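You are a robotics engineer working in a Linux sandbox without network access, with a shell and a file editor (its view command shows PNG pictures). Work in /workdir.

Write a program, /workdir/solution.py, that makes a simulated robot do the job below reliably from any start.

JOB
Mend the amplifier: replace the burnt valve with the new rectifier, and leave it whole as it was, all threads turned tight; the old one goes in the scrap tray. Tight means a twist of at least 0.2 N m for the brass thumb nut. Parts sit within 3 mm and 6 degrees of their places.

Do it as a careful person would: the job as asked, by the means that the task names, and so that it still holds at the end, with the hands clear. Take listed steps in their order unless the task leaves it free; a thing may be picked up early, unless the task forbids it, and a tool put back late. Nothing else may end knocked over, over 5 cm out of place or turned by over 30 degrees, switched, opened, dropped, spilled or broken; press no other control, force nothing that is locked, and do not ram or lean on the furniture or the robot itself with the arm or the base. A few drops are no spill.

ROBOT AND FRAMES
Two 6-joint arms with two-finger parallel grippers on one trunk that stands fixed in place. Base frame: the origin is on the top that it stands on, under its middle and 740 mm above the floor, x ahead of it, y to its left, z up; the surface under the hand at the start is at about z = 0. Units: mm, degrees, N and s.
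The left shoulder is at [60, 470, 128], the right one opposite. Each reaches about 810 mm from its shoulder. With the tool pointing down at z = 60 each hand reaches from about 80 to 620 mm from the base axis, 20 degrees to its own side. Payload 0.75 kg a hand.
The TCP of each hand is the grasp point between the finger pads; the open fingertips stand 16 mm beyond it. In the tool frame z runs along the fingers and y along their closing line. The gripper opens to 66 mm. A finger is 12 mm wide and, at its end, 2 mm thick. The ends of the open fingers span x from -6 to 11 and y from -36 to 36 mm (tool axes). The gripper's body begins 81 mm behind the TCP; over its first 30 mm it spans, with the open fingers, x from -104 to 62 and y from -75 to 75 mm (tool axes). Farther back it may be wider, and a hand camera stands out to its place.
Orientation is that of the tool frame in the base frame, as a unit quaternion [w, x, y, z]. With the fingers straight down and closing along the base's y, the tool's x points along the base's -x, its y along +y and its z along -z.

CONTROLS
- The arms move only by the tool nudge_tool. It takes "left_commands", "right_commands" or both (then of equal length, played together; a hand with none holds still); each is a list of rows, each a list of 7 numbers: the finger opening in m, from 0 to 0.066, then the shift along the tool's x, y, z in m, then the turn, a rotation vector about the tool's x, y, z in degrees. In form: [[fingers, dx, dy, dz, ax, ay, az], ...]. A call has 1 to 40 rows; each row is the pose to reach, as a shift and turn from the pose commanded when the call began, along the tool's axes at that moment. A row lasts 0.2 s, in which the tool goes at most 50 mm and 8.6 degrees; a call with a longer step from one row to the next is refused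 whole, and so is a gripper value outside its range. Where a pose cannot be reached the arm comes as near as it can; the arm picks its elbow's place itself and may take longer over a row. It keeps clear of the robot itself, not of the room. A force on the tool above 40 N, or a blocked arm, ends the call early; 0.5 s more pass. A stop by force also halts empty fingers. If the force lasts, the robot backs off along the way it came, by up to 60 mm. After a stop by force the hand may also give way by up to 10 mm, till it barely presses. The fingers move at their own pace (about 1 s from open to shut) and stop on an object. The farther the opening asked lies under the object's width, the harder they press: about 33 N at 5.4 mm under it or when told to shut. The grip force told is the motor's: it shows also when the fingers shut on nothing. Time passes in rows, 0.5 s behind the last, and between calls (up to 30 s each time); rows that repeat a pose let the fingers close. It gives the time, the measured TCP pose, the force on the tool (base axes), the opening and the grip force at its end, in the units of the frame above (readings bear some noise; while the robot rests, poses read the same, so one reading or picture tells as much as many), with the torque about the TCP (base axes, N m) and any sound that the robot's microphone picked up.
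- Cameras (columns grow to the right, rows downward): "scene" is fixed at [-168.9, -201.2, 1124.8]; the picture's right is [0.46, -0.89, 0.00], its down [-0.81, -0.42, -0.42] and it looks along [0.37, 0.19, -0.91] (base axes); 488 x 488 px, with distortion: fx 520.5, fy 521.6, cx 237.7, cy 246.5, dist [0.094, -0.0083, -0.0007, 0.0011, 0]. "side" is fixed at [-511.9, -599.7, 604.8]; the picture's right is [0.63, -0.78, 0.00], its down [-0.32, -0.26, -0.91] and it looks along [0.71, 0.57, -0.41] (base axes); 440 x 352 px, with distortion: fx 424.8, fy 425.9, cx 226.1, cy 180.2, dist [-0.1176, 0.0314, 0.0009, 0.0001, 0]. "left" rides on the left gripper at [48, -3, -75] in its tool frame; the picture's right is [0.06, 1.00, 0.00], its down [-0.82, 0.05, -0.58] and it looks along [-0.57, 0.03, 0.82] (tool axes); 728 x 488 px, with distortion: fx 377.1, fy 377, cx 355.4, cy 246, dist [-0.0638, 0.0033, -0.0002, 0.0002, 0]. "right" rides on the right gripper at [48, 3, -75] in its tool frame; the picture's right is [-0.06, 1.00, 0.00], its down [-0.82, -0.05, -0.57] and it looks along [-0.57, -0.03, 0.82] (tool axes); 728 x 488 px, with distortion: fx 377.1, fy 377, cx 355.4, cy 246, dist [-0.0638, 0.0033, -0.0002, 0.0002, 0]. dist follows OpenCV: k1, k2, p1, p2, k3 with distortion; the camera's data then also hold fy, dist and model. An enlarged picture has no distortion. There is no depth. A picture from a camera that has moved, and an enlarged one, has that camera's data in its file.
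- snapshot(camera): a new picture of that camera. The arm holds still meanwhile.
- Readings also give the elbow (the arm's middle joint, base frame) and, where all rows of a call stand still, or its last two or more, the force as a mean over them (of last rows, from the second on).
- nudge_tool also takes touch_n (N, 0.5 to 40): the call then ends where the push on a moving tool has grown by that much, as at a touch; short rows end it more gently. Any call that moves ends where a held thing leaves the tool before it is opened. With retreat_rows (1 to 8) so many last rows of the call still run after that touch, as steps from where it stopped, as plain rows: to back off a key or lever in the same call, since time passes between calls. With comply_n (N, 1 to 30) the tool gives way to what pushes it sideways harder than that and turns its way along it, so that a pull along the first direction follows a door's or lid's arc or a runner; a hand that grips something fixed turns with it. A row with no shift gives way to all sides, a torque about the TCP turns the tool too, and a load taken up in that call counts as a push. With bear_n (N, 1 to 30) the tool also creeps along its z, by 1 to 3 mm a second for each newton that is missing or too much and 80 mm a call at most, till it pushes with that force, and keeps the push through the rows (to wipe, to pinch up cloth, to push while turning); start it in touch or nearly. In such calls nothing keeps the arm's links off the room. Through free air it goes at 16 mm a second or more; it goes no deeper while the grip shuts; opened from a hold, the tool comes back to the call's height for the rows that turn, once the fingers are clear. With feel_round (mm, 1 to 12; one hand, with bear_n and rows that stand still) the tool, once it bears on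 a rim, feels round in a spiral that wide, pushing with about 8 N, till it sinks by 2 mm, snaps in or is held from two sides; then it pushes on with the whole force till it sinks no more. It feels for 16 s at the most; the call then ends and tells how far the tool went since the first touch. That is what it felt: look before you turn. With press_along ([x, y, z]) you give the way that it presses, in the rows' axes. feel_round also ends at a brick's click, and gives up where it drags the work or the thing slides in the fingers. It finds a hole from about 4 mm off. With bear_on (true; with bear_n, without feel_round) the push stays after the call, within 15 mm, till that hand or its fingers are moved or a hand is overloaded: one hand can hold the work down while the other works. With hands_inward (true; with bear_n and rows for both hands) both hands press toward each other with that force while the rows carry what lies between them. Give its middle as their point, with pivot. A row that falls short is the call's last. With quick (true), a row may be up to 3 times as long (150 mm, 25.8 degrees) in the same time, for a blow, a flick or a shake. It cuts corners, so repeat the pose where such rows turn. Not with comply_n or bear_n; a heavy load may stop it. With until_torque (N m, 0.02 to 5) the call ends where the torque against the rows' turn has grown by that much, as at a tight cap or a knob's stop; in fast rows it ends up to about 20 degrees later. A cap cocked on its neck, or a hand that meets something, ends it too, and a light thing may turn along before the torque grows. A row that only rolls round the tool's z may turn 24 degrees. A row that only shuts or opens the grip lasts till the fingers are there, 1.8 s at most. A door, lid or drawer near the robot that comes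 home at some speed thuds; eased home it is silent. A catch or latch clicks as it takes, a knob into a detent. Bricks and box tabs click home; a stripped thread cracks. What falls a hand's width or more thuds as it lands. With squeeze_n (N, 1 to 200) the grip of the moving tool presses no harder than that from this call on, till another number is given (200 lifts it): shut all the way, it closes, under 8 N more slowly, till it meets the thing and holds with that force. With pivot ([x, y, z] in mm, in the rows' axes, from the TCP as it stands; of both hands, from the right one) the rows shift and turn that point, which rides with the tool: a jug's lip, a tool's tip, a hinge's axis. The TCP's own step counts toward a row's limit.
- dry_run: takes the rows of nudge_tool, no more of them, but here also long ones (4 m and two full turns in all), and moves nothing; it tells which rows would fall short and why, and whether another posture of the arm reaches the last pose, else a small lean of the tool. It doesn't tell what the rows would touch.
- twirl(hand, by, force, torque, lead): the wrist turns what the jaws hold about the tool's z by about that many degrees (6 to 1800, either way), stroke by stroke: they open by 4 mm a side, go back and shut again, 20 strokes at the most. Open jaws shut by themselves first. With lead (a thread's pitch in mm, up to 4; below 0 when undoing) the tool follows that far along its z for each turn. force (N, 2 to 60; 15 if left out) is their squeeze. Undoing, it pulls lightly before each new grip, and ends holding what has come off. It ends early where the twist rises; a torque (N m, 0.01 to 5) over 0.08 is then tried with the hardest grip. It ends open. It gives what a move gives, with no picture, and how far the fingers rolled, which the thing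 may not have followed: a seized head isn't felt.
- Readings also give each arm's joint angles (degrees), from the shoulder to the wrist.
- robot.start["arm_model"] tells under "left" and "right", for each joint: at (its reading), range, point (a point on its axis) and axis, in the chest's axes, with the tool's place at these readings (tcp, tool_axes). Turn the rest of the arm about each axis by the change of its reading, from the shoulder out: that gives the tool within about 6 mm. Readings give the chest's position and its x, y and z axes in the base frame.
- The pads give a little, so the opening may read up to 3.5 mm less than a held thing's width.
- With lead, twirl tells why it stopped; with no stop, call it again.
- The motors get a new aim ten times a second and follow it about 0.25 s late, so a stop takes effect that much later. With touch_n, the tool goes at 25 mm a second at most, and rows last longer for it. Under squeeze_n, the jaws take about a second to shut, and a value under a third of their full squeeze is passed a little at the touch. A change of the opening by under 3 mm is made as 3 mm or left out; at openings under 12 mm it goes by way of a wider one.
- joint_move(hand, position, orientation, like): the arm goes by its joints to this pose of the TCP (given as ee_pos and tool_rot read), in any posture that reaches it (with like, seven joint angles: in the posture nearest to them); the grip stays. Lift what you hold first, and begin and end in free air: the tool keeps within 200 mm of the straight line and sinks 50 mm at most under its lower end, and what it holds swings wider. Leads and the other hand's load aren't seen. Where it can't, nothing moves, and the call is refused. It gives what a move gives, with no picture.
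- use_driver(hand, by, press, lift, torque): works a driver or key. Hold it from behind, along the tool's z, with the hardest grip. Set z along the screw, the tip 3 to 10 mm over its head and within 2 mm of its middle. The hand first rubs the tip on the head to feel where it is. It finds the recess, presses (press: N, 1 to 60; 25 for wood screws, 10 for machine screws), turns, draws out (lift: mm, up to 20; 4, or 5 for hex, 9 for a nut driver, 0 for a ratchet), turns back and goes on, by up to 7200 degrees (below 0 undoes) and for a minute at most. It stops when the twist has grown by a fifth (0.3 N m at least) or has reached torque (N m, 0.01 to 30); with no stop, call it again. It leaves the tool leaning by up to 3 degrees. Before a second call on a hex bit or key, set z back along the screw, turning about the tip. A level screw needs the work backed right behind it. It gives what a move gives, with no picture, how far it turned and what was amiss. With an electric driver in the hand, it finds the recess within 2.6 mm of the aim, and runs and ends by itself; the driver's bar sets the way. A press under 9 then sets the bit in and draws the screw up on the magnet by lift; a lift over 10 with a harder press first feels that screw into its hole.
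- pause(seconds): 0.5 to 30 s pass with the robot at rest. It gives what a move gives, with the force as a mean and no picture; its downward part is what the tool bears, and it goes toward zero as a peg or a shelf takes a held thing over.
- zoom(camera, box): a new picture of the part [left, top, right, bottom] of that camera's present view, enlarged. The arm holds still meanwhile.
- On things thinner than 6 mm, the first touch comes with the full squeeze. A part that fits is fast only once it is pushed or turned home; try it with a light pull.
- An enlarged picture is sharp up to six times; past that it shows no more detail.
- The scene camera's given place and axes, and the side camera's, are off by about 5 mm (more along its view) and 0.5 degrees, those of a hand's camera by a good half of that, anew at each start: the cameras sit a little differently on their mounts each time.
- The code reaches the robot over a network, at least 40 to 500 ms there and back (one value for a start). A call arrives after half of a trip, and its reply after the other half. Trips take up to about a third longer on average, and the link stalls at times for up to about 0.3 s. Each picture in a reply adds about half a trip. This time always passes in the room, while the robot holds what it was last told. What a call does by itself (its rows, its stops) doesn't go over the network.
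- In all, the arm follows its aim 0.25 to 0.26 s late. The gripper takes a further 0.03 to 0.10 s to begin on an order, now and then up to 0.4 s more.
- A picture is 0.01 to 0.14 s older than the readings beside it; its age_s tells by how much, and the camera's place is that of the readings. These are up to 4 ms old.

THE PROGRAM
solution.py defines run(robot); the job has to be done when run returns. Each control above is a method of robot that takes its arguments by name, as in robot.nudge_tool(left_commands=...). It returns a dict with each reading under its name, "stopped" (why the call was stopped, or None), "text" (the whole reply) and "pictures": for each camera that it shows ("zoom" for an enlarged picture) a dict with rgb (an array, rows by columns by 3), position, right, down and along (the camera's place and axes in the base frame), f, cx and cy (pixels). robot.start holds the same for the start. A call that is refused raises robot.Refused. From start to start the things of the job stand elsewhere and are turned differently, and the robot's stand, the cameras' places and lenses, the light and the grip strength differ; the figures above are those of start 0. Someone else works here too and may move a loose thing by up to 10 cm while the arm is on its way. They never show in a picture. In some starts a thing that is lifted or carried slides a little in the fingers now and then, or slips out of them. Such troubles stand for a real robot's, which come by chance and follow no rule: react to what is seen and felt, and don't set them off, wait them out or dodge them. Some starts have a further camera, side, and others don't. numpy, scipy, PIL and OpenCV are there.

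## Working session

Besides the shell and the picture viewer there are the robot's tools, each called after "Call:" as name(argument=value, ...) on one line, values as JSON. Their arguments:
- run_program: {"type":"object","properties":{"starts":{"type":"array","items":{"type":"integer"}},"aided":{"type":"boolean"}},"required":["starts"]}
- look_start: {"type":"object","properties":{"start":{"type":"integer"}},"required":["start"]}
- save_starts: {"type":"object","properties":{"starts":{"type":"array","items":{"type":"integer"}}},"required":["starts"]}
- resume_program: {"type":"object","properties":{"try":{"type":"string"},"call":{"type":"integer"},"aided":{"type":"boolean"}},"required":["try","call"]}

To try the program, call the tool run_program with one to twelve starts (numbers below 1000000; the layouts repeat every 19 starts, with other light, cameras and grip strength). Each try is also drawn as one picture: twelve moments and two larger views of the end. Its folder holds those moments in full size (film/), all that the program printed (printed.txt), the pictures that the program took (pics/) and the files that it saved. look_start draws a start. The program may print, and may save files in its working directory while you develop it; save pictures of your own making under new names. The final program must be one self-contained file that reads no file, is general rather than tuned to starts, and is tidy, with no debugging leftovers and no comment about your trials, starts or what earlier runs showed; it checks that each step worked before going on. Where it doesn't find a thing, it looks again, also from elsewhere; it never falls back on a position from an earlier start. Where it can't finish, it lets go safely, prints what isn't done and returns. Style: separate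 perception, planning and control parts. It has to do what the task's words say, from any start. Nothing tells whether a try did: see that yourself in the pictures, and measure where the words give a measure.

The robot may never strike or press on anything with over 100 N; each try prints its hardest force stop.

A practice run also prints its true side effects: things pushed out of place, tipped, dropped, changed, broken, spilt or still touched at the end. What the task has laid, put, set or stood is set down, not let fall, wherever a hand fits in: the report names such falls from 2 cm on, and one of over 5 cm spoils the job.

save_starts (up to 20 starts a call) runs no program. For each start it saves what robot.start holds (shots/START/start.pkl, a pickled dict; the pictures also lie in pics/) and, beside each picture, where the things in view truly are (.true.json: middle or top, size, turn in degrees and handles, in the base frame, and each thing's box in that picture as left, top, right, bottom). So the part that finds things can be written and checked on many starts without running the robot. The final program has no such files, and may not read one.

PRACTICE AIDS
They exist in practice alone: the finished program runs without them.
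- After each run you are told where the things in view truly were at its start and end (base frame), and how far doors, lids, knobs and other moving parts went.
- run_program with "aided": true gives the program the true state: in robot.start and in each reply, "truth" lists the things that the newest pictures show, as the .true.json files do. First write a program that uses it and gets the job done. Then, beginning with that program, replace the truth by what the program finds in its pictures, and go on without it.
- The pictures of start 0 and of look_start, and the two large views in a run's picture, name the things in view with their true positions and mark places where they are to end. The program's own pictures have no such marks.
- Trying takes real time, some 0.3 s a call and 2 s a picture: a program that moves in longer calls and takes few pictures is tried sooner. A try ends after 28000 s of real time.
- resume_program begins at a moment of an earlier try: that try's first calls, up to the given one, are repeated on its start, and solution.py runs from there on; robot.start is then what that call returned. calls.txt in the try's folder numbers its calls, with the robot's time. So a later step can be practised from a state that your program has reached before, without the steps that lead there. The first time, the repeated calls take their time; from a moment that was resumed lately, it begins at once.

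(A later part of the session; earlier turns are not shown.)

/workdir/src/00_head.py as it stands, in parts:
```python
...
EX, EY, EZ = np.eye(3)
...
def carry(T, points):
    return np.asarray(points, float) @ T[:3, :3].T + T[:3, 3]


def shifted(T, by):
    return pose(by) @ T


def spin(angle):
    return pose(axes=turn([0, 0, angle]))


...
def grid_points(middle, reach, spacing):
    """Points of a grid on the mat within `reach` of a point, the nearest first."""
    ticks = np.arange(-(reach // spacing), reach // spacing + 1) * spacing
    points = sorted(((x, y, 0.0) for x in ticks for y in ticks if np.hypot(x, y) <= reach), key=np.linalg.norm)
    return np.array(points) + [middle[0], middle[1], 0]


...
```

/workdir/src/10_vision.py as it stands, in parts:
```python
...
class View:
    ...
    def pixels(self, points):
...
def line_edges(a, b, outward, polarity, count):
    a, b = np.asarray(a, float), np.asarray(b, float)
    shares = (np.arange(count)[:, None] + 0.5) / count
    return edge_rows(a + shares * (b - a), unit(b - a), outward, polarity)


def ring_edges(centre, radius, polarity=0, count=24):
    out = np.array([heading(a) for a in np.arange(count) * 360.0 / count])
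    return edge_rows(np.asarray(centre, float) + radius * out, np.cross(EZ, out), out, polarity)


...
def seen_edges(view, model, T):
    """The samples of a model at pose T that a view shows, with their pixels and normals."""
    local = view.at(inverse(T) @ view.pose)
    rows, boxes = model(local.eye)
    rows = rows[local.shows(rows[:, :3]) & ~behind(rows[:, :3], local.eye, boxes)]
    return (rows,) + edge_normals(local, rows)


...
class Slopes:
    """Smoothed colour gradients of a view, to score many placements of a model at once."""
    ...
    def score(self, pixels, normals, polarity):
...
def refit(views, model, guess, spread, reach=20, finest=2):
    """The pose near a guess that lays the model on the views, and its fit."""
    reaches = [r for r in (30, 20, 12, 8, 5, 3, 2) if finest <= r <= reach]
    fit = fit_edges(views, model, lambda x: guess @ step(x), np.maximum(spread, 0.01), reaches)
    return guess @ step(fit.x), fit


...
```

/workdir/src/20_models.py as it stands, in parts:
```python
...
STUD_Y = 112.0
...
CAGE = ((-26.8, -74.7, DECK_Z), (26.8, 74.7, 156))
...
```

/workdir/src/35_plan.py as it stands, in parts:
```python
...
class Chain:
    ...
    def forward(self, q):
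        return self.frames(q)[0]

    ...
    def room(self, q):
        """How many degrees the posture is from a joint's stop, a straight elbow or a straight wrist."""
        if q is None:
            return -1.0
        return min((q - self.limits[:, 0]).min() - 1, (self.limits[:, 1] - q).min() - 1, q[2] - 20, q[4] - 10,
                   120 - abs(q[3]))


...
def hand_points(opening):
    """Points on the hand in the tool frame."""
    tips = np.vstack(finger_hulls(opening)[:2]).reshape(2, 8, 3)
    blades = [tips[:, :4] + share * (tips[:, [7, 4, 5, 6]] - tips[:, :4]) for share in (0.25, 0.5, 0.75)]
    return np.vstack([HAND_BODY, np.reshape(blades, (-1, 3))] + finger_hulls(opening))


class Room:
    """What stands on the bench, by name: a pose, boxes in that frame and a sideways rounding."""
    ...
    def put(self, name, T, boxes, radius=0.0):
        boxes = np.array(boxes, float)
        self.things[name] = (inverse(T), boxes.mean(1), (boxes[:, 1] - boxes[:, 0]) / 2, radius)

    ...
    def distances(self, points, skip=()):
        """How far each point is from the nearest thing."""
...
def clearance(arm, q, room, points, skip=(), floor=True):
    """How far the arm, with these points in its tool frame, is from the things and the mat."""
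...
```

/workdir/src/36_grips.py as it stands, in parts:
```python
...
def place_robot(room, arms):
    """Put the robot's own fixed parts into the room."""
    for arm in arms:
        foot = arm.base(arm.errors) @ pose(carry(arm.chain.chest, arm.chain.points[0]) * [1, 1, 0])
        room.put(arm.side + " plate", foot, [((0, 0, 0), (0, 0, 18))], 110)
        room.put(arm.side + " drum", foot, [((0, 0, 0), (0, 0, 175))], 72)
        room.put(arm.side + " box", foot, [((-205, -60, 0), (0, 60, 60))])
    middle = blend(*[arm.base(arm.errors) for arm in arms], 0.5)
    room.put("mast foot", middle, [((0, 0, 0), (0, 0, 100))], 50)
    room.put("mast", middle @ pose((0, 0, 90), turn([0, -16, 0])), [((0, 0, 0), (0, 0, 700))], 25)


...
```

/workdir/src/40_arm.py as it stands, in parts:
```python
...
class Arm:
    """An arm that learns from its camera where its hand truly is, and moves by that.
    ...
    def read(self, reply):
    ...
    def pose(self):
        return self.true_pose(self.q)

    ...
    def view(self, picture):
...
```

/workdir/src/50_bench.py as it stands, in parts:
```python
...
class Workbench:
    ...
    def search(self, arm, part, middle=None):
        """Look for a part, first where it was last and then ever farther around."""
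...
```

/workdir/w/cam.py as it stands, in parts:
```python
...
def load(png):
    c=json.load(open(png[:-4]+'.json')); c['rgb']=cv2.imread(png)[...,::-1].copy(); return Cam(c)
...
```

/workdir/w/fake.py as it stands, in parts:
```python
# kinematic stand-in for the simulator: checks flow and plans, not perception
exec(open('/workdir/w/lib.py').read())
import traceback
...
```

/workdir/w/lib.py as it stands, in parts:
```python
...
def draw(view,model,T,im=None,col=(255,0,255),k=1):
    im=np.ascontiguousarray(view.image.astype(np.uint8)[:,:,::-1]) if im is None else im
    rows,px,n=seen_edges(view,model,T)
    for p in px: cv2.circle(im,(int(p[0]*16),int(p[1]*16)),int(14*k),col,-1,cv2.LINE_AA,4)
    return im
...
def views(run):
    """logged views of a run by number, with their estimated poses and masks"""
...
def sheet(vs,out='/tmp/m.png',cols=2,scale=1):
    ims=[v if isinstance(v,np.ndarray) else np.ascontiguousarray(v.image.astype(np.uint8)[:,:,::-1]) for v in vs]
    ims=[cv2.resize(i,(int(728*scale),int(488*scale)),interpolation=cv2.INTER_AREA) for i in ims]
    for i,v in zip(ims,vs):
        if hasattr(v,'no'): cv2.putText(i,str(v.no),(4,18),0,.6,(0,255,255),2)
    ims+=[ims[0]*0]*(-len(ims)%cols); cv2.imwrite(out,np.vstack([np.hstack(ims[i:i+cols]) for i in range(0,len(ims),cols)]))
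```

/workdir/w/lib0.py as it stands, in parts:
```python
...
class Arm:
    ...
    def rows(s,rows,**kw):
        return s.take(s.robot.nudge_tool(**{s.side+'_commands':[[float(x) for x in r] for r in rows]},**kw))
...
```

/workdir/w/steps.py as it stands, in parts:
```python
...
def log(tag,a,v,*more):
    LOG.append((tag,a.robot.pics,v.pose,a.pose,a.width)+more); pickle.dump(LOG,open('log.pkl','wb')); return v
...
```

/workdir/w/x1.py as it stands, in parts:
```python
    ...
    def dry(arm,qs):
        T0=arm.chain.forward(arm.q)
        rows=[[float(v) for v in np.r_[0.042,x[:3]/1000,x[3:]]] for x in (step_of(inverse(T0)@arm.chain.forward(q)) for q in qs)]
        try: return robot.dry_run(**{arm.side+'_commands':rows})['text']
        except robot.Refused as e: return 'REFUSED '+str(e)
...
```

Call:
run_program(starts=[60], aided=true)

```text
start 60: the program ran to its end; ended at 104 s after 500 calls; force stops 0; side effects: none; picture: runs/028_start60/film.png
truly, at the start (base frame, mm): valve cage middle [165.0, 60.0, 103.0], turned -90.0 degrees; output valve middle [165.0, 106.0, 99.0], turned -90.0 degrees; output valve middle [165.0, 14.0, 99.0], turned -90.0 degrees; rectifier middle [235.0, 391.0, 14.0], turned -64.0 degrees; brass thumb nut middle [165.0, 172.0, 60.0], turned -90.0 degrees; brass thumb nut middle [165.0, -52.0, 60.0], turned -90.0 degrees; burnt valve middle [165.0, 60.0, 99.0], turned -90.0 degrees; amp scrap top [265.0, -220.0, 4.0], turned -90.0 degrees; amplifier chassis middle [205.0, 60.0, 56.0], turned -90.0 degrees; valve stand middle [235.0, 290.0, 9.0], turned -90.0 degrees; leaflet middle [449.0, 383.0, 133.0], turned -99.0 degrees; valve socket carton middle [515.0, -400.0, 40.0], turned -94.0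 degrees; scrap tray middle [265.0, -220.0, 15.0], turned -90.0 degrees; packing slip carton middle [510.0, -730.0, 25.0], turned -86.0 degrees
truly, at the end (base frame, mm): valve cage middle [165.0, 60.0, 103.0], turned -90.0 degrees; output valve middle [165.0, 106.0, 99.0], turned -90.0 degrees; output valve middle [165.0, 14.0, 99.0], turned -90.0 degrees; rectifier middle [235.0, 391.0, 14.0], turned -64.0 degrees; brass thumb nut middle [165.0, 172.0, 60.0], turned -90.0 degrees; brass thumb nut middle [165.0, -52.0, 60.0], turned -90.0 degrees; burnt valve middle [165.0, 60.0, 99.0], turned -90.0 degrees; amp scrap top [265.0, -220.0, 4.0], turned -90.0 degrees; amplifier chassis middle [205.0, 60.0, 56.0], turned -90.0 degrees; valve stand middle [235.0, 290.0, 9.0], turned -90.0 degrees; leaflet middle [449.0, 383.0, 133.0], turned -99.0 degrees; valve socket carton middle [515.0, -400.0, 40.0], turned -94.0 degrees; scrap tray middle [265.0, -220.0, 15.0], turned -90.0 degrees; packing slip carton middle [510.0, -730.0, 25.0], turned -86.0 degrees
```

```bash
cd /workdir && cat > /tmp/a.py <<'E'
exec(open('/workdir/w/lib.py').read())
import re,collections
D,st=pickle.load(open('/workdir/runs/028_start60/dry.pkl','rb'))
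A={s:Arm(None,s,st) for s in('left','right')}; room=Room(); place_robot(room,list(A.values()))
c=collections.Counter(re.sub(r'[-\d.,]+','',t)[:80].replace('  ','') for s,q,t in D)
P=hand_points(42); rows=[]; ok=[]
for s,qs,t in D:
    a=A[s]; m=re.search(r'row (\d+): ([^;]*)',t)
    k=int(m.group(1))-1 if m else len(qs)
    ok+=[clearance(a,q,room,P,floor=False) for q in qs[7:k]]
    if not m or k<8 or 'joint' in m.group(2): continue
    q=qs[k]; T=a.chain.forward(q); B=carry(T,P); d=room.distances(B); i=d.argmin()
    rows.append((round(clearance(a,q,room,P,floor=False)),round(d[i]),s[0],T[:3,3].round().tolist(),B[i].round().tolist(),P[i].round().tolist(),m.group(2)[14:40]))
print(len(rows),np.percentile([r[0] for r in rows],[0,25,50,75,90,95,99,100]))
for r in sorted(rows,key=lambda r:-r[0])[:40:2]: print(r)
E
OMP_NUM_THREADS=1 python3 /tmp/a.py
```

```text
353 [-25.   0.   0.   0.   0.   0.   1.   8.]
(8, 8, 'l', [-5.0, 90.0, 30.0], [-28.0, 50.0, 75.0], [-21.0, -45.0, -40.0], "meet the robot's body")
(5, 5, 'r', [-46.0, -77.0, 36.0], [-7.0, -54.0, 81.0], [-21.0, -45.0, -40.0], "meet the robot's body")
(1, 1, 'l', [69.0, 11.0, 43.0], [33.0, 39.0, 88.0], [-21.0, -45.0, -40.0], "meet the robot's body")
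(0, 0, 'l', [76.0, 25.0, 67.0], [-21.0, 6.0, 162.0], [-30.0, -75.0, -111.0], "meet the robot's body")
(0, 0, 'r', [19.0, -24.0, 72.0], [-14.0, 9.0, 208.0], [-104.0, -8.0, -99.0], "meet the robot's body")
(0, 0, 'l', [-35.0, 83.0, 242.0], [-58.0, 5.0, 353.0], [-30.0, -75.0, -111.0], "meet the robot's body")
(0, 0, 'r', [83.0, -55.0, 16.0], [44.0, -5.0, 97.0], [-30.0, 56.0, -81.0], "meet the robot's body")
(0, 0, 'l', [21.0, 87.0, 99.0], [-15.0, 3.0, 198.0], [10.0, -75.0, -111.0], "meet the robot's body")
(0, 0, 'r', [-63.0, -125.0, 208.0], [-49.0, -22.0, 307.0], [-104.0, -8.0, -99.0], "meet the robot's body")
(0, 0, 'l', [-2.0, 100.0, 262.0], [-88.0, 21.0, 388.0], [-104.0, -23.0, -135.0], "meet the robot's body")
(0, 0, 'l', [78.0, 44.0, 103.0], [-24.0, 24.0, 184.0], [-104.0, 8.0, -81.0], "meet the robot's body")
(0, 0, 'r', [64.0, -157.0, 21.0], [35.0, -18.0, 90.0], [-104.0, -23.0, -117.0], "meet the robot's body")
(0, 0, 'l', [65.0, -27.0, 89.0], [46.0, -13.0, 79.0], [14.0, -22.0, 2.0], "meet the robot's body")
(0, 0, 'r', [2.0, -60.0, 135.0], [-29.0, -24.0, 198.0], [48.0, 0.0, -62.0], "meet the robot's body")
(0, 0, 'l', [-37.0, 93.0, 74.0], [-17.0, 20.0, 185.0], [-10.0, -75.0, -111.0], "meet the robot's body")
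(0, 0, 'r', [-18.0, -36.0, 282.0], [-62.0, -12.0, 377.0], [48.0, 15.0, -95.0], "meet the robot's body")
(0, 0, 'r', [58.0, -15.0, 117.0], [-17.0, 17.0, 212.0], [-30.0, 75.0, -96.0], "meet the robot's body")
(0, 0, 'r', [-14.0, -89.0, 64.0], [-40.0, -3.0, 147.0], [-10.0, -75.0, -96.0], "meet the robot's body")
(0, 0, 'l', [6.0, 8.0, 223.0], [-43.0, -1.0, 318.0], [48.0, -15.0, -95.0], "meet the robot's body")
(0, 0, 'l', [2.0, 10.0, 185.0], [-52.0, 24.0, 286.0], [-30.0, -56.0, -96.0], "meet the robot's body")
```

```bash
cd /workdir && sed -i 's/        room.put(arm.side + " plate", foot, \[((0, 0, 0), (0, 0, 18))\], 110)\n//' src/36_grips.py && python3 - <<'E'
p='/workdir/src/36_grips.py'; s=open(p).read()
s=s.replace('''        room.put(arm.side + " plate", foot, [((0, 0, 0), (0, 0, 18))], 110)
        room.put(arm.side + " drum", foot, [((0, 0, 0), (0, 0, 175))], 72)
''','''        room.put(arm.side + " drum", foot, [((0, 0, 0), (0, 0, 170))], 118)
''').replace('''"""Put the robot's own fixed parts into the room."""''','''"""Put the robot's own fixed parts into the room, with the berth that the arms give them."""''')
open(p,'w').write(s)
E
sed -n 605,700p runs/025_start61/log.txt | grep -v "^ *[0-9]* *[0-9]* *\. " | cut -c1-190
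cat > /tmp/a.py <<'E'
exec(open('/workdir/w/lib.py').read())
V=views('025_start61')
ims=[]
for n in (50,52,55,56,59,60):
    try:
        v=V[n]; print(n,v.l['side'],v.l['load'],v.l['truth']['valve cage']['centre'],v.l['truth']['valve cage']['tilt']); ims.append(v)
    except Exception as e: print(n,e)
sheet(ims,cols=2,scale=.9)
E
OMP_NUM_THREADS=1 python3 /tmp/a.py
```

```text
 279   746 #### STEP 7 put the cage back
 279   746 >rest  L
 279   746  >travel  L T([123.6 470.2 350. ] b179.7 z[ 0. -0. -1.])
 280   751 >take_cage 
 280   751  >look_at  R [-235.6 -186.9   53.5] 280 90.12
 280   751   >travel  R T([-227.5 -219.7  243.3] b-89.9 z[-0.  0. -1.]) 66.00
 282   755   pic 46 right 
 282   755   sight R True 0.93/129 moved [-0.1  0.4  0.1  0.2 -0.1  0. ]
 282   755  =look_at -> pic46  
 282   755  =spot  valve cage pic46 -> True mid [-235.6 -186.7   54.6] true [-235. -186.   53.] yaw -90.0 tilt 0 
 282   755    fits 1.00/162
 282   755  >approach  R valve cage  45
 282   755   =cage_grip R  valve cage -> T([  0.   0. 143.] b-90.0 z[ 0.  0. -1.])  
 282   755   >travel  R T([-233.8 -186.   139.6] b-89.8 z[-1.2 -0.4 -1. ]) 66.00
 284   756   pic 47 right 
 284   756   sight R False 0.51/27 0.41/13 moved [ 0.  0.  0.  0. -0. -0.]
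 284   756   =spot  valve cage pic47 -> True mid [-235.3 -186.3   54.1] true [-235. -186.   53.] yaw -90.0 tilt 0 
 284   756     fits 1.00/96
 284   756  =approach -> T([-234.9 -186.3   94.1] b-89.8 z[-0.5 -0.1 -1. ])  
 284   756  >close_in  R T([-234.9 -186.3   94.1] b-89.8 z[-0.5 -0.1 -1. ]) 36 0.60
 284   756   >settle R T([-234.6 -186.2  130.1] b-89.8 z[-0.5 -0.1 -1. ]) within=0.60
 288   761   =settle -> 0.34  
 289   763  >settle R T([-234.9 -186.3   94.1] b-89.8 z[-0.5 -0.1 -1. ]) within=0.80
 291   765  =settle -> 0.54  
 291   765  >grasp  R valve cage
 292   767 >lift_cage 
 294   768 pic 48 right 
 294   768 sight R False 0.73/11 0.67/10 moved [ 0.  0.  0. -0. -0. -0.]
 294   768 >check_hold  R pic48
 294   768 =check_hold -> True held T([ -4.5  -0.3 142.1] b-90.0 z[ 1.2  0.2 -1. ]) at T([-233.5 -188.1  -21.9] b-0.4 z[-0.1  0.3  1. ]) 
 294   768   fits 0.87/85 0.87/85 0.87/85 0.87/85 0.87/85 0.87/85 0.70/67
 294   768 >travel  L T([-93.2 247.8 227.6] b125.0 z[ 21.1 -30.2  -0.8]) 66.00
 296   773 pic 49 left 
 296   773 sight L True 0.95/438 moved [ 0.3  0.3  0.2  0.  -0.1 -0.1]
 296   773 >travel  R T([  0.1  -1.6 255.1] b-90.0 z[-0.2 -1.2 -1. ])
 297   778 >lower_cage 
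 298   778  pic 50 right 
 298   778  sight R False 0.00/0 0.00/0 moved [ 0.  0.  0. -0. -0. -0.]
 298   778  >check_hold  R pic50
 298   778  =check_hold -> True held T([ -4.4  -0.6 142.1] b-90.0 z[ 1.2  0.3 -1. ]) at T([ -1.4  -1.4 110. ] b0.4 z[0.8 0.6 1. ]) 
 298   778    fits 0.63/62 0.64/63 0.49/49 0.37/36 0.64/63 0.64/63 0.64/63
 298   778  >watch_cage 
 299   778   pic 51 left 
 299   778   sight L True 0.95/384 moved [ 0.1 -0.1  0.1 -0.   0.  -0.1]
 300   778   pic 52 left zoom
 300   778  =watch_cage -> 2.51  
 300   778    fits 0.81/212 0.74/278
 300   778  >settle R T([ -0.9   1.2 252.5] b-90.0 z[-0.2 -1.3 -1. ]) [-0.9 -1.2 92.5] 1.50 0.30
 302   782  =settle -> 1.40  
 303   785  >settle R T([ -0.9   1.2 160.5] b-90.0 z[-0.2 -1.3 -1. ]) [-0.9 -1.2 92.5] 0.40 0.30
 309   790  =settle -> 0.35  
 309   790  >watch_cage 
 310   790   pic 53 left 
 310   790   sight L True 0.97/226 moved [ 0.3 -0.   0.2 -0.   0.1 -0. ]
 311   790   pic 54 left zoom
 311   790  =watch_cage -> 18.37  
 311   790    fits 0.66/139 0.57/185
 311   790  >settle R T([  7.4 -13.3 157.1] b-90.6 z[ 0.3 -1.8 -1. ]) [-16.    8.   88.6] 0.40 0.30
 316   796  =settle -> 0.30  
 316   796  >watch_cage 
 317   796   pic 55 left 
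 317   796   sight L True 0.99/229 moved [ 0.4  0.1  0.1 -0.   0.   0. ]
 318   796   pic 56 left zoom
 318   796  =watch_cage -> 4.21  
 318   796    fits 0.64/140 0.53/173
 318   796  >settle R T([  8.  -13.3 157.4] b-91.1 z[-0.1 -3.5 -1. ]) [-18.7   8.1  88.4] 0.40 0.30
50 right valve cage [114.0, -41.0, 213.0] 1
52 left None [115.0, -40.0, 213.0] 1
55 left None [123.0, -52.0, 117.0] 1
56 left None [123.0, -52.0, 117.0] 1
59 left None [123.0, -54.0, 118.0] 2
60 left None [123.0, -54.0, 118.0] 2
```

View /tmp/m.png

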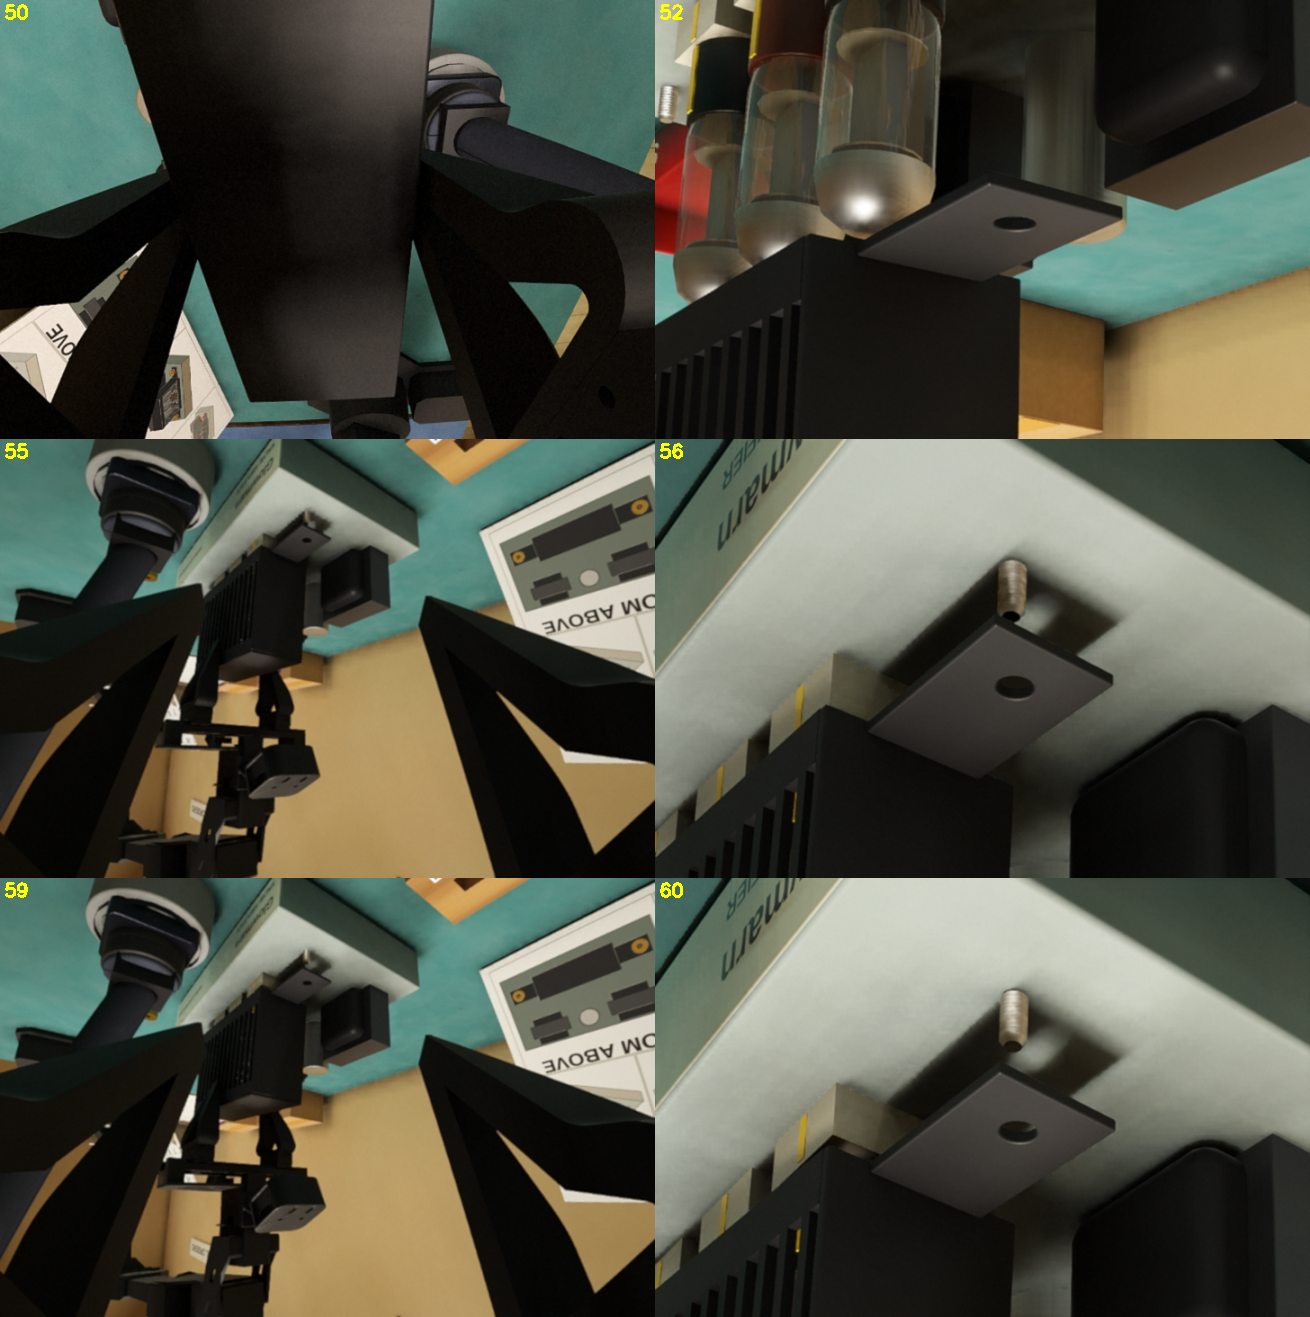

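```bash
cd /workdir && sed -n 95,343p src/10_vision.py
```

```text
        view = copy.copy(self)
        view.image = cv2.blur(np.dstack([self.mask(*colours).astype(np.float32) * 255] * 3), (3, 3))
        return view

    def patches(self, colours, z, areas):
        """The middles, on the level z, of the patches of these colours whose size in mm2 is within `areas`."""
        mask = cv2.morphologyEx(self.mask(*colours).astype(np.uint8), cv2.MORPH_CLOSE, np.ones((5, 5), np.uint8))
        _, _, stats, middles = cv2.connectedComponentsWithStats(mask)
        if len(middles) < 2:
            return []
        points = self.on_level(middles[1:], z)
        sizes = stats[1:, cv2.CC_STAT_AREA] * (self.depth(points) / self.focal[0]) ** 2
        return list(points[(sizes > areas[0]) & (sizes < areas[1]) & (self.depth(points) < 620)])


def sample(image, pixels):
    flat = np.asarray(pixels, np.float32).reshape(-1, 2)
    count = len(flat)
    flat = np.vstack([flat, np.zeros((-count % 1024, 2), np.float32)]).reshape(-1, 1024, 2)
    values = cv2.remap(image, flat, None, cv2.INTER_LINEAR, borderMode=cv2.BORDER_REPLICATE)
    return values.reshape((-1,) + image.shape[2:])[:count].reshape(np.shape(pixels)[:-1] + image.shape[2:])


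# An edge model is an array with a row for each sample: its point, the edge's direction, the
# outward normal and a polarity (1: darker inside, -1: lighter inside, 0: either).

def edge_rows(points, along, outward, polarity):
    points = np.asarray(points, float)
    return np.c_[points, np.broadcast_to(along, points.shape), np.broadcast_to(outward, points.shape),
                 np.full(len(points), float(polarity))]


def line_edges(a, b, outward, polarity, count):
    a, b = np.asarray(a, float), np.asarray(b, float)
    shares = (np.arange(count)[:, None] + 0.5) / count
    return edge_rows(a + shares * (b - a), unit(b - a), outward, polarity)


def ring_edges(centre, radius, polarity=0, count=24):
    out = np.array([heading(a) for a in np.arange(count) * 360.0 / count])
    return edge_rows(np.asarray(centre, float) + radius * out, np.cross(EZ, out), out, polarity)


def flank_edges(centre, radius, z0, z1, eye, polarity=0, count=8):
    """The two outlines of an upright cylinder."""
    centre = np.array([centre[0], centre[1], 0.0])
    toward = (eye - centre) * [1, 1, 0]
    spread = np.degrees(np.arccos(min(radius / (np.linalg.norm(toward) + 1e-9), 1.0)))
    rows = []
    for sign in (-1, 1):
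        out = heading(bearing(toward) + sign * spread)
        foot = centre + radius * out
        rows.append(line_edges(foot + z0 * EZ, foot + z1 * EZ, out, polarity, count))
    return np.vstack(rows)


def box_edges(box, eye, polarity=0, rounding=0.0, spacing=4.0, creases=False):
    """The outline of a box as seen from `eye`, and its near edges if `creases`."""
    corners = np.array(box, float)
    rows = [np.zeros((0, 10))]
    for axis in range(3):
        a, b = [i for i in range(3) if i != axis]
        length = corners[1, axis] - corners[0, axis] - 2 * rounding - 2
        count = int(length / spacing)
        for side_a, side_b in ((0, 0), (0, 1), (1, 0), (1, 1)):
            na, nb = np.eye(3)[a] * (2 * side_a - 1), np.eye(3)[b] * (2 * side_b - 1)
            start = np.zeros(3)
            start[[axis, a, b]] = corners[0, axis] + rounding + 1, corners[side_a, a], corners[side_b, b]
            facing = int((eye - start) @ na > 0) + int((eye - start) @ nb > 0)
            if count < 1 or facing == 0 or (facing == 2 and not creases):
                continue
            out = unit(na + nb if facing == 2 else np.cross(np.eye(3)[axis], eye - start))
            out *= np.sign(out @ (na + nb))
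            if nb[2] >= 0:
                start += rounding * (out - na - nb)
            rows.append(line_edges(start, start + length * np.eye(3)[axis], out, polarity * (facing == 1), count))
    return np.vstack(rows)


def behind(points, eye, boxes, margin=0.8):
    """Which points are hidden from the eye by one of the boxes."""
    hidden = np.zeros(len(points), bool)
    sight = eye - points
    sight = np.where(abs(sight) < 1e-9, 1e-9, sight)
    for low, high in boxes:
        t0, t1 = (np.add(low, margin) - points) / sight, (np.subtract(high, margin) - points) / sight
        enter, leave = np.minimum(t0, t1).max(1), np.maximum(t0, t1).min(1)
        hidden |= (enter < leave) & (leave > 0) & (enter < 1)
    return hidden


def edge_normals(view, rows):
    """The pixels of edge samples, and their outward normals in the picture."""
    pixels = view.pixels(rows[:, :3])
    along = unit(view.pixels(rows[:, :3] + 0.1 * rows[:, 3:6]) - pixels)
    normals = np.c_[along[:, 1], -along[:, 0]]
    outward = view.pixels(rows[:, :3] + 0.1 * rows[:, 6:9]) - pixels
    return pixels, normals * np.where((outward * normals).sum(1) < 0, -1, 1)[:, None]


def seen_edges(view, model, T):
    """The samples of a model at pose T that a view shows, with their pixels and normals."""
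    local = view.at(inverse(T) @ view.pose)
    rows, boxes = model(local.eye)
    rows = rows[local.shows(rows[:, :3]) & ~behind(rows[:, :3], local.eye, boxes)]
    return (rows,) + edge_normals(local, rows)


def nearest_edges(image, pixels, normals, polarity, reach):
    """How far along each normal the likeliest edge lies, and a weight for its contrast."""
    offsets = np.arange(-reach - 1, reach + 1.01)
    along = np.c_[-normals[:, 1], normals[:, 0]]
    line = pixels[:, None] + offsets[None, :, None] * normals[:, None]
    profile = sum(sample(image, line + k * along[:, None]) for k in (-1.5, 0, 1.5)) / 3
    slope, offsets = (profile[:, 2:] - profile[:, :-2]) / 2, offsets[1:-1]
    size = np.where(polarity[:, None] * slope.mean(2) < 0, 0, np.sqrt((slope ** 2).mean(2)))
    contrast = size / np.sqrt(profile[:, 1:-1].mean(2) + 12)
    peak = np.zeros(size.shape, bool)
    peak[:, 1:-1] = (size[:, 1:-1] >= size[:, :-2]) & (size[:, 1:-1] > size[:, 2:])
    merit = peak * np.minimum(contrast, 1 + 0.2 * contrast) * np.exp(-0.5 * (offsets / (0.8 * reach)) ** 2)
    n, i = np.arange(len(pixels)), merit.argmax(1).clip(1, len(offsets) - 2)
    before, top, after = size[n, i - 1], size[n, i], size[n, i + 1]
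    fine = np.clip(0.5 * (before - after) / np.minimum(before - 2 * top + after, -1e-6), -0.5, 0.5)
    return offsets[i] + fine, peak[n, i] * np.clip((contrast[n, i] - 0.15) / 0.4, 0, 1)


class Fit:
    """Parameters that lay a model on pictures; `support` is the share of samples on an edge."""

    def __init__(self, x, cov, support=0.0, count=0):
        self.x, self.cov, self.support, self.count = x, cov, support, count

    def good(self, support=0.55, count=25):
        return self.support >= support and self.count >= count


def fit_edges(views, model, place, spread, reaches, start=None):
    """Find x so that the model at the pose place(x) lies on the edges of the views.

    `spread` holds the standard deviations (or the covariance) of x about zero, and
    `reaches` how many pixels far each round looks.
    """
    spread = np.asarray(spread, float)
    prior = np.linalg.inv(spread) if spread.ndim == 2 else np.diag(spread ** -2.0)
    x = np.zeros(len(prior)) if start is None else np.array(start, float)
    for reach in reaches:
        found = []
        for view in views:
            rows, pixels, normals = seen_edges(view, model, place(x))
            if len(rows):
                offsets, weights = nearest_edges(view.image, pixels, normals, rows[:, 9], reach)
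                found.append((view, rows[:, :3], pixels + offsets[:, None] * normals, normals, weights))
        if not found:
            return Fit(x, np.linalg.inv(prior))

        def misses(x):
            T = place(x)
            return np.concatenate([((goal - view.pixels(carry(T, points))) * normals).sum(1)
                                   for view, points, goal, normals, _ in found])

        weights, scale = np.concatenate([f[4] for f in found]), max(0.5, reach / 5)
        for _ in range(3):
            miss = misses(x)
            slopes = np.stack([(miss - misses(x + 0.01 * e)) / 0.01 for e in np.eye(len(x))], 1)
            w = weights / (scale ** 2 + miss ** 2) / 4
            normal = slopes.T @ (slopes * w[:, None]) + prior
            x = x + np.linalg.solve(normal, slopes.T @ (w * miss) - prior @ x)
    on_edge = (abs(misses(x)) < max(1.0, reaches[-1] / 3)) & (weights > 0.3)
    return Fit(x, np.linalg.inv(normal), float(on_edge.mean()), int(on_edge.sum()))


class Slopes:
    """Smoothed colour gradients of a view, to score many placements of a model at once."""

    def __init__(self, view, blur):
        self.view = view
        smooth = cv2.GaussianBlur(np.sqrt(view.image + 8), (0, 0), blur) * (blur / 2.5)
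        self.gx, self.gy = cv2.Sobel(smooth, -1, 1, 0) / 8, cv2.Sobel(smooth, -1, 0, 1) / 8
        for g in (self.gx, self.gy):
            g[view.blind] = 0
            g[[0, -1]] = 0
            g[:, [0, -1]] = 0

    def score(self, pixels, normals, polarity):
        column = np.clip(pixels[..., 0] + 0.5, 0, self.view.width - 1).astype(int)
        row = np.clip(pixels[..., 1] + 0.5, 0, self.view.height - 1).astype(int)
        gx, gy = self.gx[row, column], self.gy[row, column]
        nx, ny = normals[:, 0, None].astype(np.float32), normals[:, 1, None].astype(np.float32)
        across, along = gx * nx + gy * ny, gx * ny - gy * nx
        size = np.sqrt((across ** 2).mean(-1)) * (across.mean(-1) * polarity >= 0)
        return np.clip((size - 2 * np.sqrt((along ** 2).mean(-1))) / 0.15, 0, 1).mean(-1)


def search_camera_turn(view, model, span=10.0, roll=8.0):
    """The turn of a camera, about its own axes, that best lays a model on its picture."""
    rows, _, normals = seen_edges(view, model, np.eye(4))
    if len(rows) < 20:
        return np.zeros(3)
    every = len(rows) // 200 + 1
    rows, normals = rows[::every], normals[::every]
    slopes, local = Slopes(view, 2.5), view.at(np.eye(4))
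    points = carry(inverse(view.pose), rows[:, :3])
    tilts = np.arange(-span, span + 0.01, np.degrees(4 / view.focal[0]))
    best = (-1.0, np.zeros(3))
    for twist in np.arange(-roll, roll + 0.01, 2.0):
        turns = np.array([(a, b, twist) for a in tilts for b in tilts])
        moved = points @ Rotation.from_rotvec(np.radians(turns)).as_matrix()
        scores = slopes.score(local.pixels(moved), normals, rows[:, 9])
        if scores.max() > best[0]:
            best = (scores.max(), turns[scores.argmax()])
    return best[1]


def refit(views, model, guess, spread, reach=20, finest=2):
    """The pose near a guess that lays the model on the views, and its fit."""
    reaches = [r for r in (30, 20, 12, 8, 5, 3, 2) if finest <= r <= reach]
    fit = fit_edges(views, model, lambda x: guess @ step(x), np.maximum(spread, 0.01), reaches)
    return guess @ step(fit.x), fit


def search_places(views, model, middle, span, yaws, spacing):
    """Poses of a model on the level of `middle` that suit the views, the likeliest first."""
    ticks = [np.arange(-half, half + 0.01, spacing) for half in span]
    shifts = np.stack(np.meshgrid(*ticks, [0.0], indexing="ij"), -1).reshape(-1, 3) + middle
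    cells = np.round((shifts - middle) / 160).astype(int) @ [1, 100, 0]
    scores = np.zeros((len(yaws), len(shifts)))
    for view in views:
        slopes = Slopes(view, np.clip(0.6 * spacing * view.focal[0] / np.linalg.norm(view.eye - middle), 1, 8))
        for (i, yaw), cell in itertools.product(enumerate(yaws), np.unique(cells)):
            near = shifts[cells == cell]
            local = view.at(inverse(pose(near.mean(0)) @ spin(yaw)) @ view.pose)
            rows, boxes = model(local.eye)
            rows = rows[~behind(rows[:, :3], local.eye, boxes)]
            rows = rows[::len(rows) // 120 + 1]
            normals = edge_normals(local, rows)[1]
            points = carry(spin(yaw), rows[:, :3]) + near[:, None]
            scores[i, cells == cell] += slopes.score(view.pixels(points), normals, rows[:, 9])
    while scores.max() > 0:
        i, j = np.unravel_index(scores.argmax(), scores.shape)
        yield pose(shifts[j]) @ spin(yaws[i])
        scores[np.ix_(abs(yaws - yaws[i]) < 15, np.linalg.norm(shifts - shifts[j], axis=1) < 4 * spacing)] = 0


def find_outline(views, model, middle, span, yaws, count):
    """The pose of a model that stands on the level of `middle` within `span` of it, or None."""
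    found = [refit(views, model, guess, [10, 10, 2, 0.5, 0.5, 6], 20, 8)
             for guess in itertools.islice(search_places(views, model, middle, span, yaws, 8), 3)]
    found = [(fit.count, level(T)) for T, fit in found if fit.good(0.7, count)]
    return max(found, key=lambda pair: pair[0])[1] if found else None
```

```bash
cd /workdir && cat > w/tc.py <<'E'
exec(open('/workdir/w/lib.py').read())
import re
def pairs():
    out=[]
    for run in sorted(glob.glob('/workdir/runs/02[4-9]_start*')+glob.glob('/workdir/runs/0[3-9]*_start*')):
        if not os.path.exists(run+'/log.txt'): continue
        txt=open(run+'/log.txt').read()
        ms=re.findall(r'>watch_cage *\n.*pic (\d+) left *\n.*sight L True.*\n.*pic (\d+) left zoom',txt)
        if not ms: continue
        V=views(run.split('/')[-1])
        for a,b in ms:
            try: w,c=V[int(a)],V[int(b)]
            except StopIteration: continue
            t=c.l['truth']; A=np.r_[np.array(t['amplifier chassis']['centre'][:2])-[40,0],0]
            T=pose(np.array(t['valve cage']['centre'])-A)@spin(t['valve cage']['yaw']+90)@pose((0,0,-103))
            out.append((run[-11:],w,c,T,t['valve cage']['tilt']))
    return out
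E
cat > /tmp/a.py <<'E'
exec(open('/workdir/w/tc.py').read())
P=pairs(); print(len(P))
for r,w,c,T,tilt in P: print(r,w.no,T[:3,3].round(),tilt,end=' | ')
low=[p for p in P if p[3][2,3]<40]
seen={}
for p in low: seen.setdefault(p[0],p)
sheet([p[2] for p in seen.values()],cols=3,scale=.55)
E
OMP_NUM_THREADS=1 python3 /tmp/a.py
```

```text
38
024_start45 53 [  0.   1. 111.] 1 | 024_start45 55 [-1.  1. 18.] 0 | 024_start45 57 [ 0.  1. 18.] 1 | 025_start57 49 [ -3.  -3. 112.] 0 | 025_start57 51 [-2.  2. 15.] 1 | 025_start57 53 [-1.  2. 20.] 0 | 025_start58 77 [  3.   3. 114.] 1 | 025_start58 79 [ 0.  2. 19.] 0 | 025_start58 81 [ 0.  3. 18.] 1 | 025_start59 53 [  1.   0. 109.] 1 | 025_start59 55 [-2.  2. 16.] 1 | 025_start59 57 [ 0.  1. 18.] 0 | 025_start59 59 [-1.  2. 18.] 0 | 025_start59 61 [-2.  0. 23.] 1 | 025_start59 63 [-1.  2. 16.] 0 | 025_start59 65 [-1.  5. 19.] 0 | 025_start59 67 [ 0.  3. 17.] 1 | 025_start59 69 [-1.  5. 17.] 0 | 025_start59 71 [-1. -1. 18.] 1 | 025_start59 73 [-1.  1. 23.] 1 | 025_start59 75 [-1. -1. 17.] 0 | 025_start61 51 [  0.   0. 110.] 1 | 025_start61 53 [-1.  2. 18.] 1 | 025_start61 55 [  8. -12.  14.] 1 | 025_start61 57 [  8. -12.  15.] 1 | 025_start61 59 [  8. -14.  15.] 2 | 025_start61 64 [  8. -12. 112.] 5 | 025_start61 69 [  9. -13. 106.] 4 | 025_start61 74 [ 10. -13. 111.] 4 | 025_start61 79 [  9. -11. 109.] 4 | 025_start62 51 [  2.   1. 114.] 0 | 025_start62 53 [ 0.  1. 16.] 0 | 025_start62 55 [-1.  2. 21.] 1 | 025_start63 56 [  0.  -1. 112.] 0 | 025_start63 58 [-1.  2. 18.] 1 | 025_start63 60 [-1.  3. 19.] 1 | 025_start71 55 [  0.   0. 114.] 0 | 025_start71 57 [-2.  2. 16.] 0 | 
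```

View /tmp/m.png

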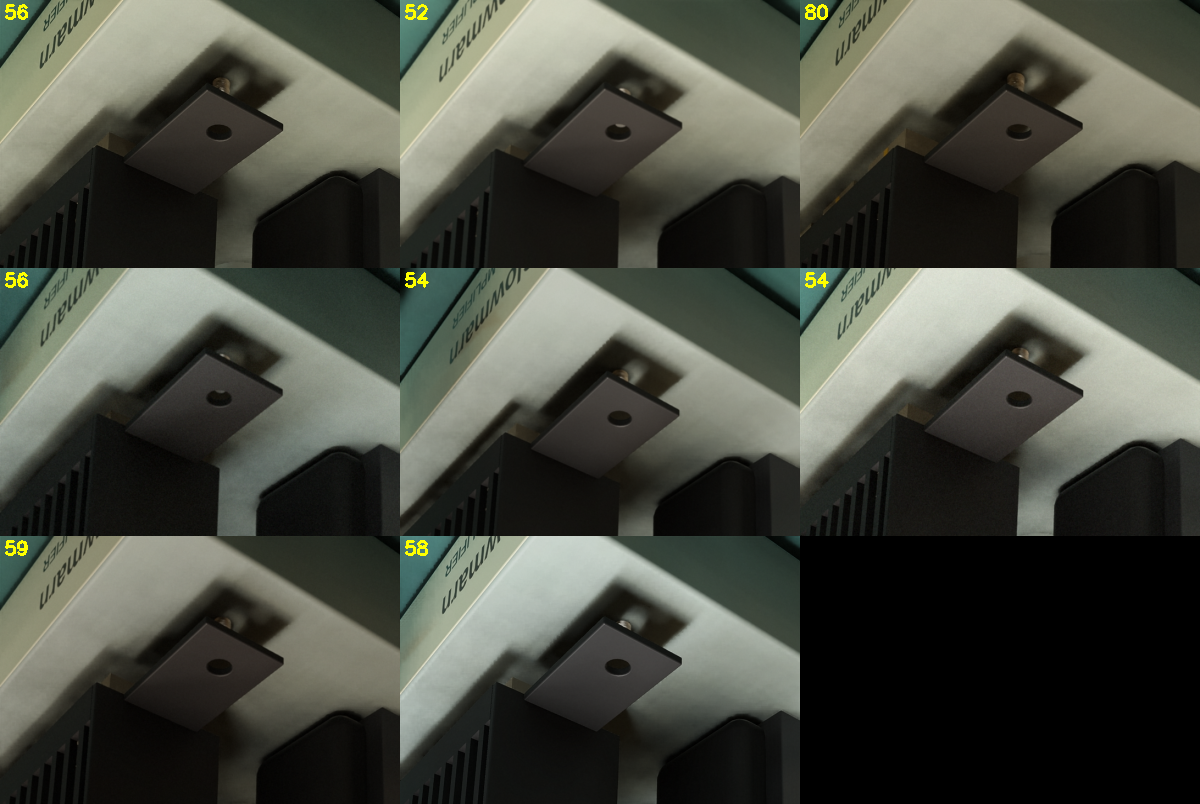

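```bash
cd /workdir && sed -n 1,94p src/10_vision.py | grep -n "def \|^class" ; cat > /tmp/a.py <<'E'
exec(open('/workdir/w/tc.py').read())
P=pairs()
def mk(R,W,L,Z=53):
    def flange_model(eye):
        corners=[(-W,74.7,Z),(-W,L,Z),(W,L,Z),(W,74.7,Z)]
        rows=[ring_edges((0,STUD_Y,Z),R,0,32)]
        for a,b,out in zip(corners,corners[1:]+corners[:1],(-EX,EY,EX,-EY)):
            rows.append(line_edges(a,b,out,0 if out@(eye-a)<0 and out[1]>=0 else -1,20))
        return np.vstack(rows),[CAGE]
    return flange_model
def seek(view,model,guess):
    rows,_,normals=seen_edges(view,model,guess); shifts=grid_points((0,0),14,1.0)
    sc=Slopes(view,3).score(view.pixels(carry(guess,rows[:,:3])+shifts[:,None]),normals,rows[:,9])
    return shifts[sc.argmax()],sc.max(),sc[np.linalg.norm(shifts-shifts[sc.argmax()],axis=1)>3].max()
m=mk(4.5,16,126.8); G=[]
for r,w,c,T,tilt in P:
    s,a,b=seek(c,m,T); g=shifted(T,s); T2,fit=refit([c],m,g,[2,2,1.5,1,.5,.5],8,3)
    print(r[4:],w.no,s[:2],'%.2f %.2f sup %.2f'%(a,b,fit.support),end=' | '); G.append((c,T2))
print()
for R,W,L in [(4.2,16,126.8),(4.5,16,126.8),(4.8,16,126.8),(4.5,15.8,126.8),(4.5,16.2,126.8),(4.5,16,127.1),(4.5,16,126.5)]:
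    print(R,W,L,np.mean([refit([c],mk(R,W,L),T,[2,2,1.5,1,.5,.5],5,2)[1].support for c,T in G[::2]]).round(3))
sheet([draw(c,m,T,k=2) for c,T in (G[0],G[1],G[22],G[-1])],cols=2,scale=.7)
E
OMP_NUM_THREADS=1 python3 /tmp/a.py
```

```text
6:class View:
9:    def __init__(self, picture):
21:    def eye(self):
24:    def at(self, new_pose):
29:    def unmasked(self):
34:    def depth(self, points):
37:    def pixels(self, points):
48:    def rays(self, pixels):
53:    def on_level(self, pixels, z):
58:    def shows(self, points, margin=4):
66:    def outline(self, points, grow=0):
75:    def without(self, points, grow=4):
81:    def colours(self, points):
84:    def mask(self, *colours):
93:    def painted(self, *colours):
start45 53 [-2.  2.] 0.90 0.49 sup 0.83 | start45 55 [1. 0.] 0.90 0.34 sup 0.91 | start45 57 [ 1. -1.] 0.91 0.33 sup 0.90 | start57 49 [ 2. -3.] 0.89 0.70 sup 0.81 | start57 51 [ 1. -1.] 0.86 0.35 sup 0.88 | start57 53 [ 1. -1.] 0.88 0.34 sup 0.83 | start58 77 [ 0. -1.] 0.90 0.53 sup 0.81 | start58 79 [ 2. -1.] 0.88 0.33 sup 0.88 | start58 81 [ 2. -3.] 0.85 0.35 sup 0.88 | start59 53 [ 0. -1.] 0.86 0.52 sup 0.86 | start59 55 [1. 0.] 0.81 0.35 sup 0.85 | start59 57 [ 0. -1.] 0.88 0.34 sup 0.82 | start59 59 [ 2. -2.] 0.88 0.35 sup 0.85 | start59 61 [0. 0.] 0.85 0.37 sup 0.87 | start59 63 [ 0. -1.] 0.87 0.33 sup 0.84 | start59 65 [0. 0.] 0.90 0.37 sup 0.90 | start59 67 [0. 0.] 0.88 0.34 sup 0.84 | start59 69 [ 1. -1.] 0.87 0.36 sup 0.87 | start59 71 [0. 0.] 0.87 0.33 sup 0.84 | start59 73 [ 3. -2.] 0.81 0.41 sup 0.90 | start59 75 [ 1. -1.] 0.88 0.33 sup 0.85 | start61 51 [-2.  0.] 0.89 0.58 sup 0.82 | start61 53 [1. 0.] 0.92 0.39 sup 0.91 | start61 55 [ 2. -3.] 0.93 0.41 sup 0.86 | start61 57 [ 3. -3.] 0.89 0.44 sup 0.88 | start61 59 [ 5. -4.] 0.83 0.39 sup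 0.79 | start61 64 [  3. -13.] 0.35 0.31 sup 0.22 | start61 69 [ 8. -2.] 0.27 0.26 sup 0.12 | start61 74 [  4. -12.] 0.35 0.29 sup 0.30 | start61 79 [  6. -12.] 0.32 0.29 sup 0.30 | start62 51 [0. 0.] 0.92 0.69 sup 0.82 | start62 53 [ 1. -1.] 0.93 0.36 sup 0.88 | start62 55 [ 1. -1.] 0.90 0.41 sup 0.90 | start63 56 [ 1. -1.] 0.90 0.58 sup 0.84 | start63 58 [0. 0.] 0.90 0.33 sup 0.88 | start63 60 [ 0. -1.] 0.92 0.36 sup 0.88 | start71 55 [ 2. -2.] 0.94 0.68 sup 0.83 | start71 57 [ 1. -1.] 0.95 0.36 sup 0.93 | 
4.2 16 126.8 0.875
4.5 16 126.8 0.797
4.8 16 126.8 0.691
4.5 15.8 126.8 0.781
4.5 16.2 126.8 0.818
4.5 16 127.1 0.867
4.5 16 126.5 0.776
```

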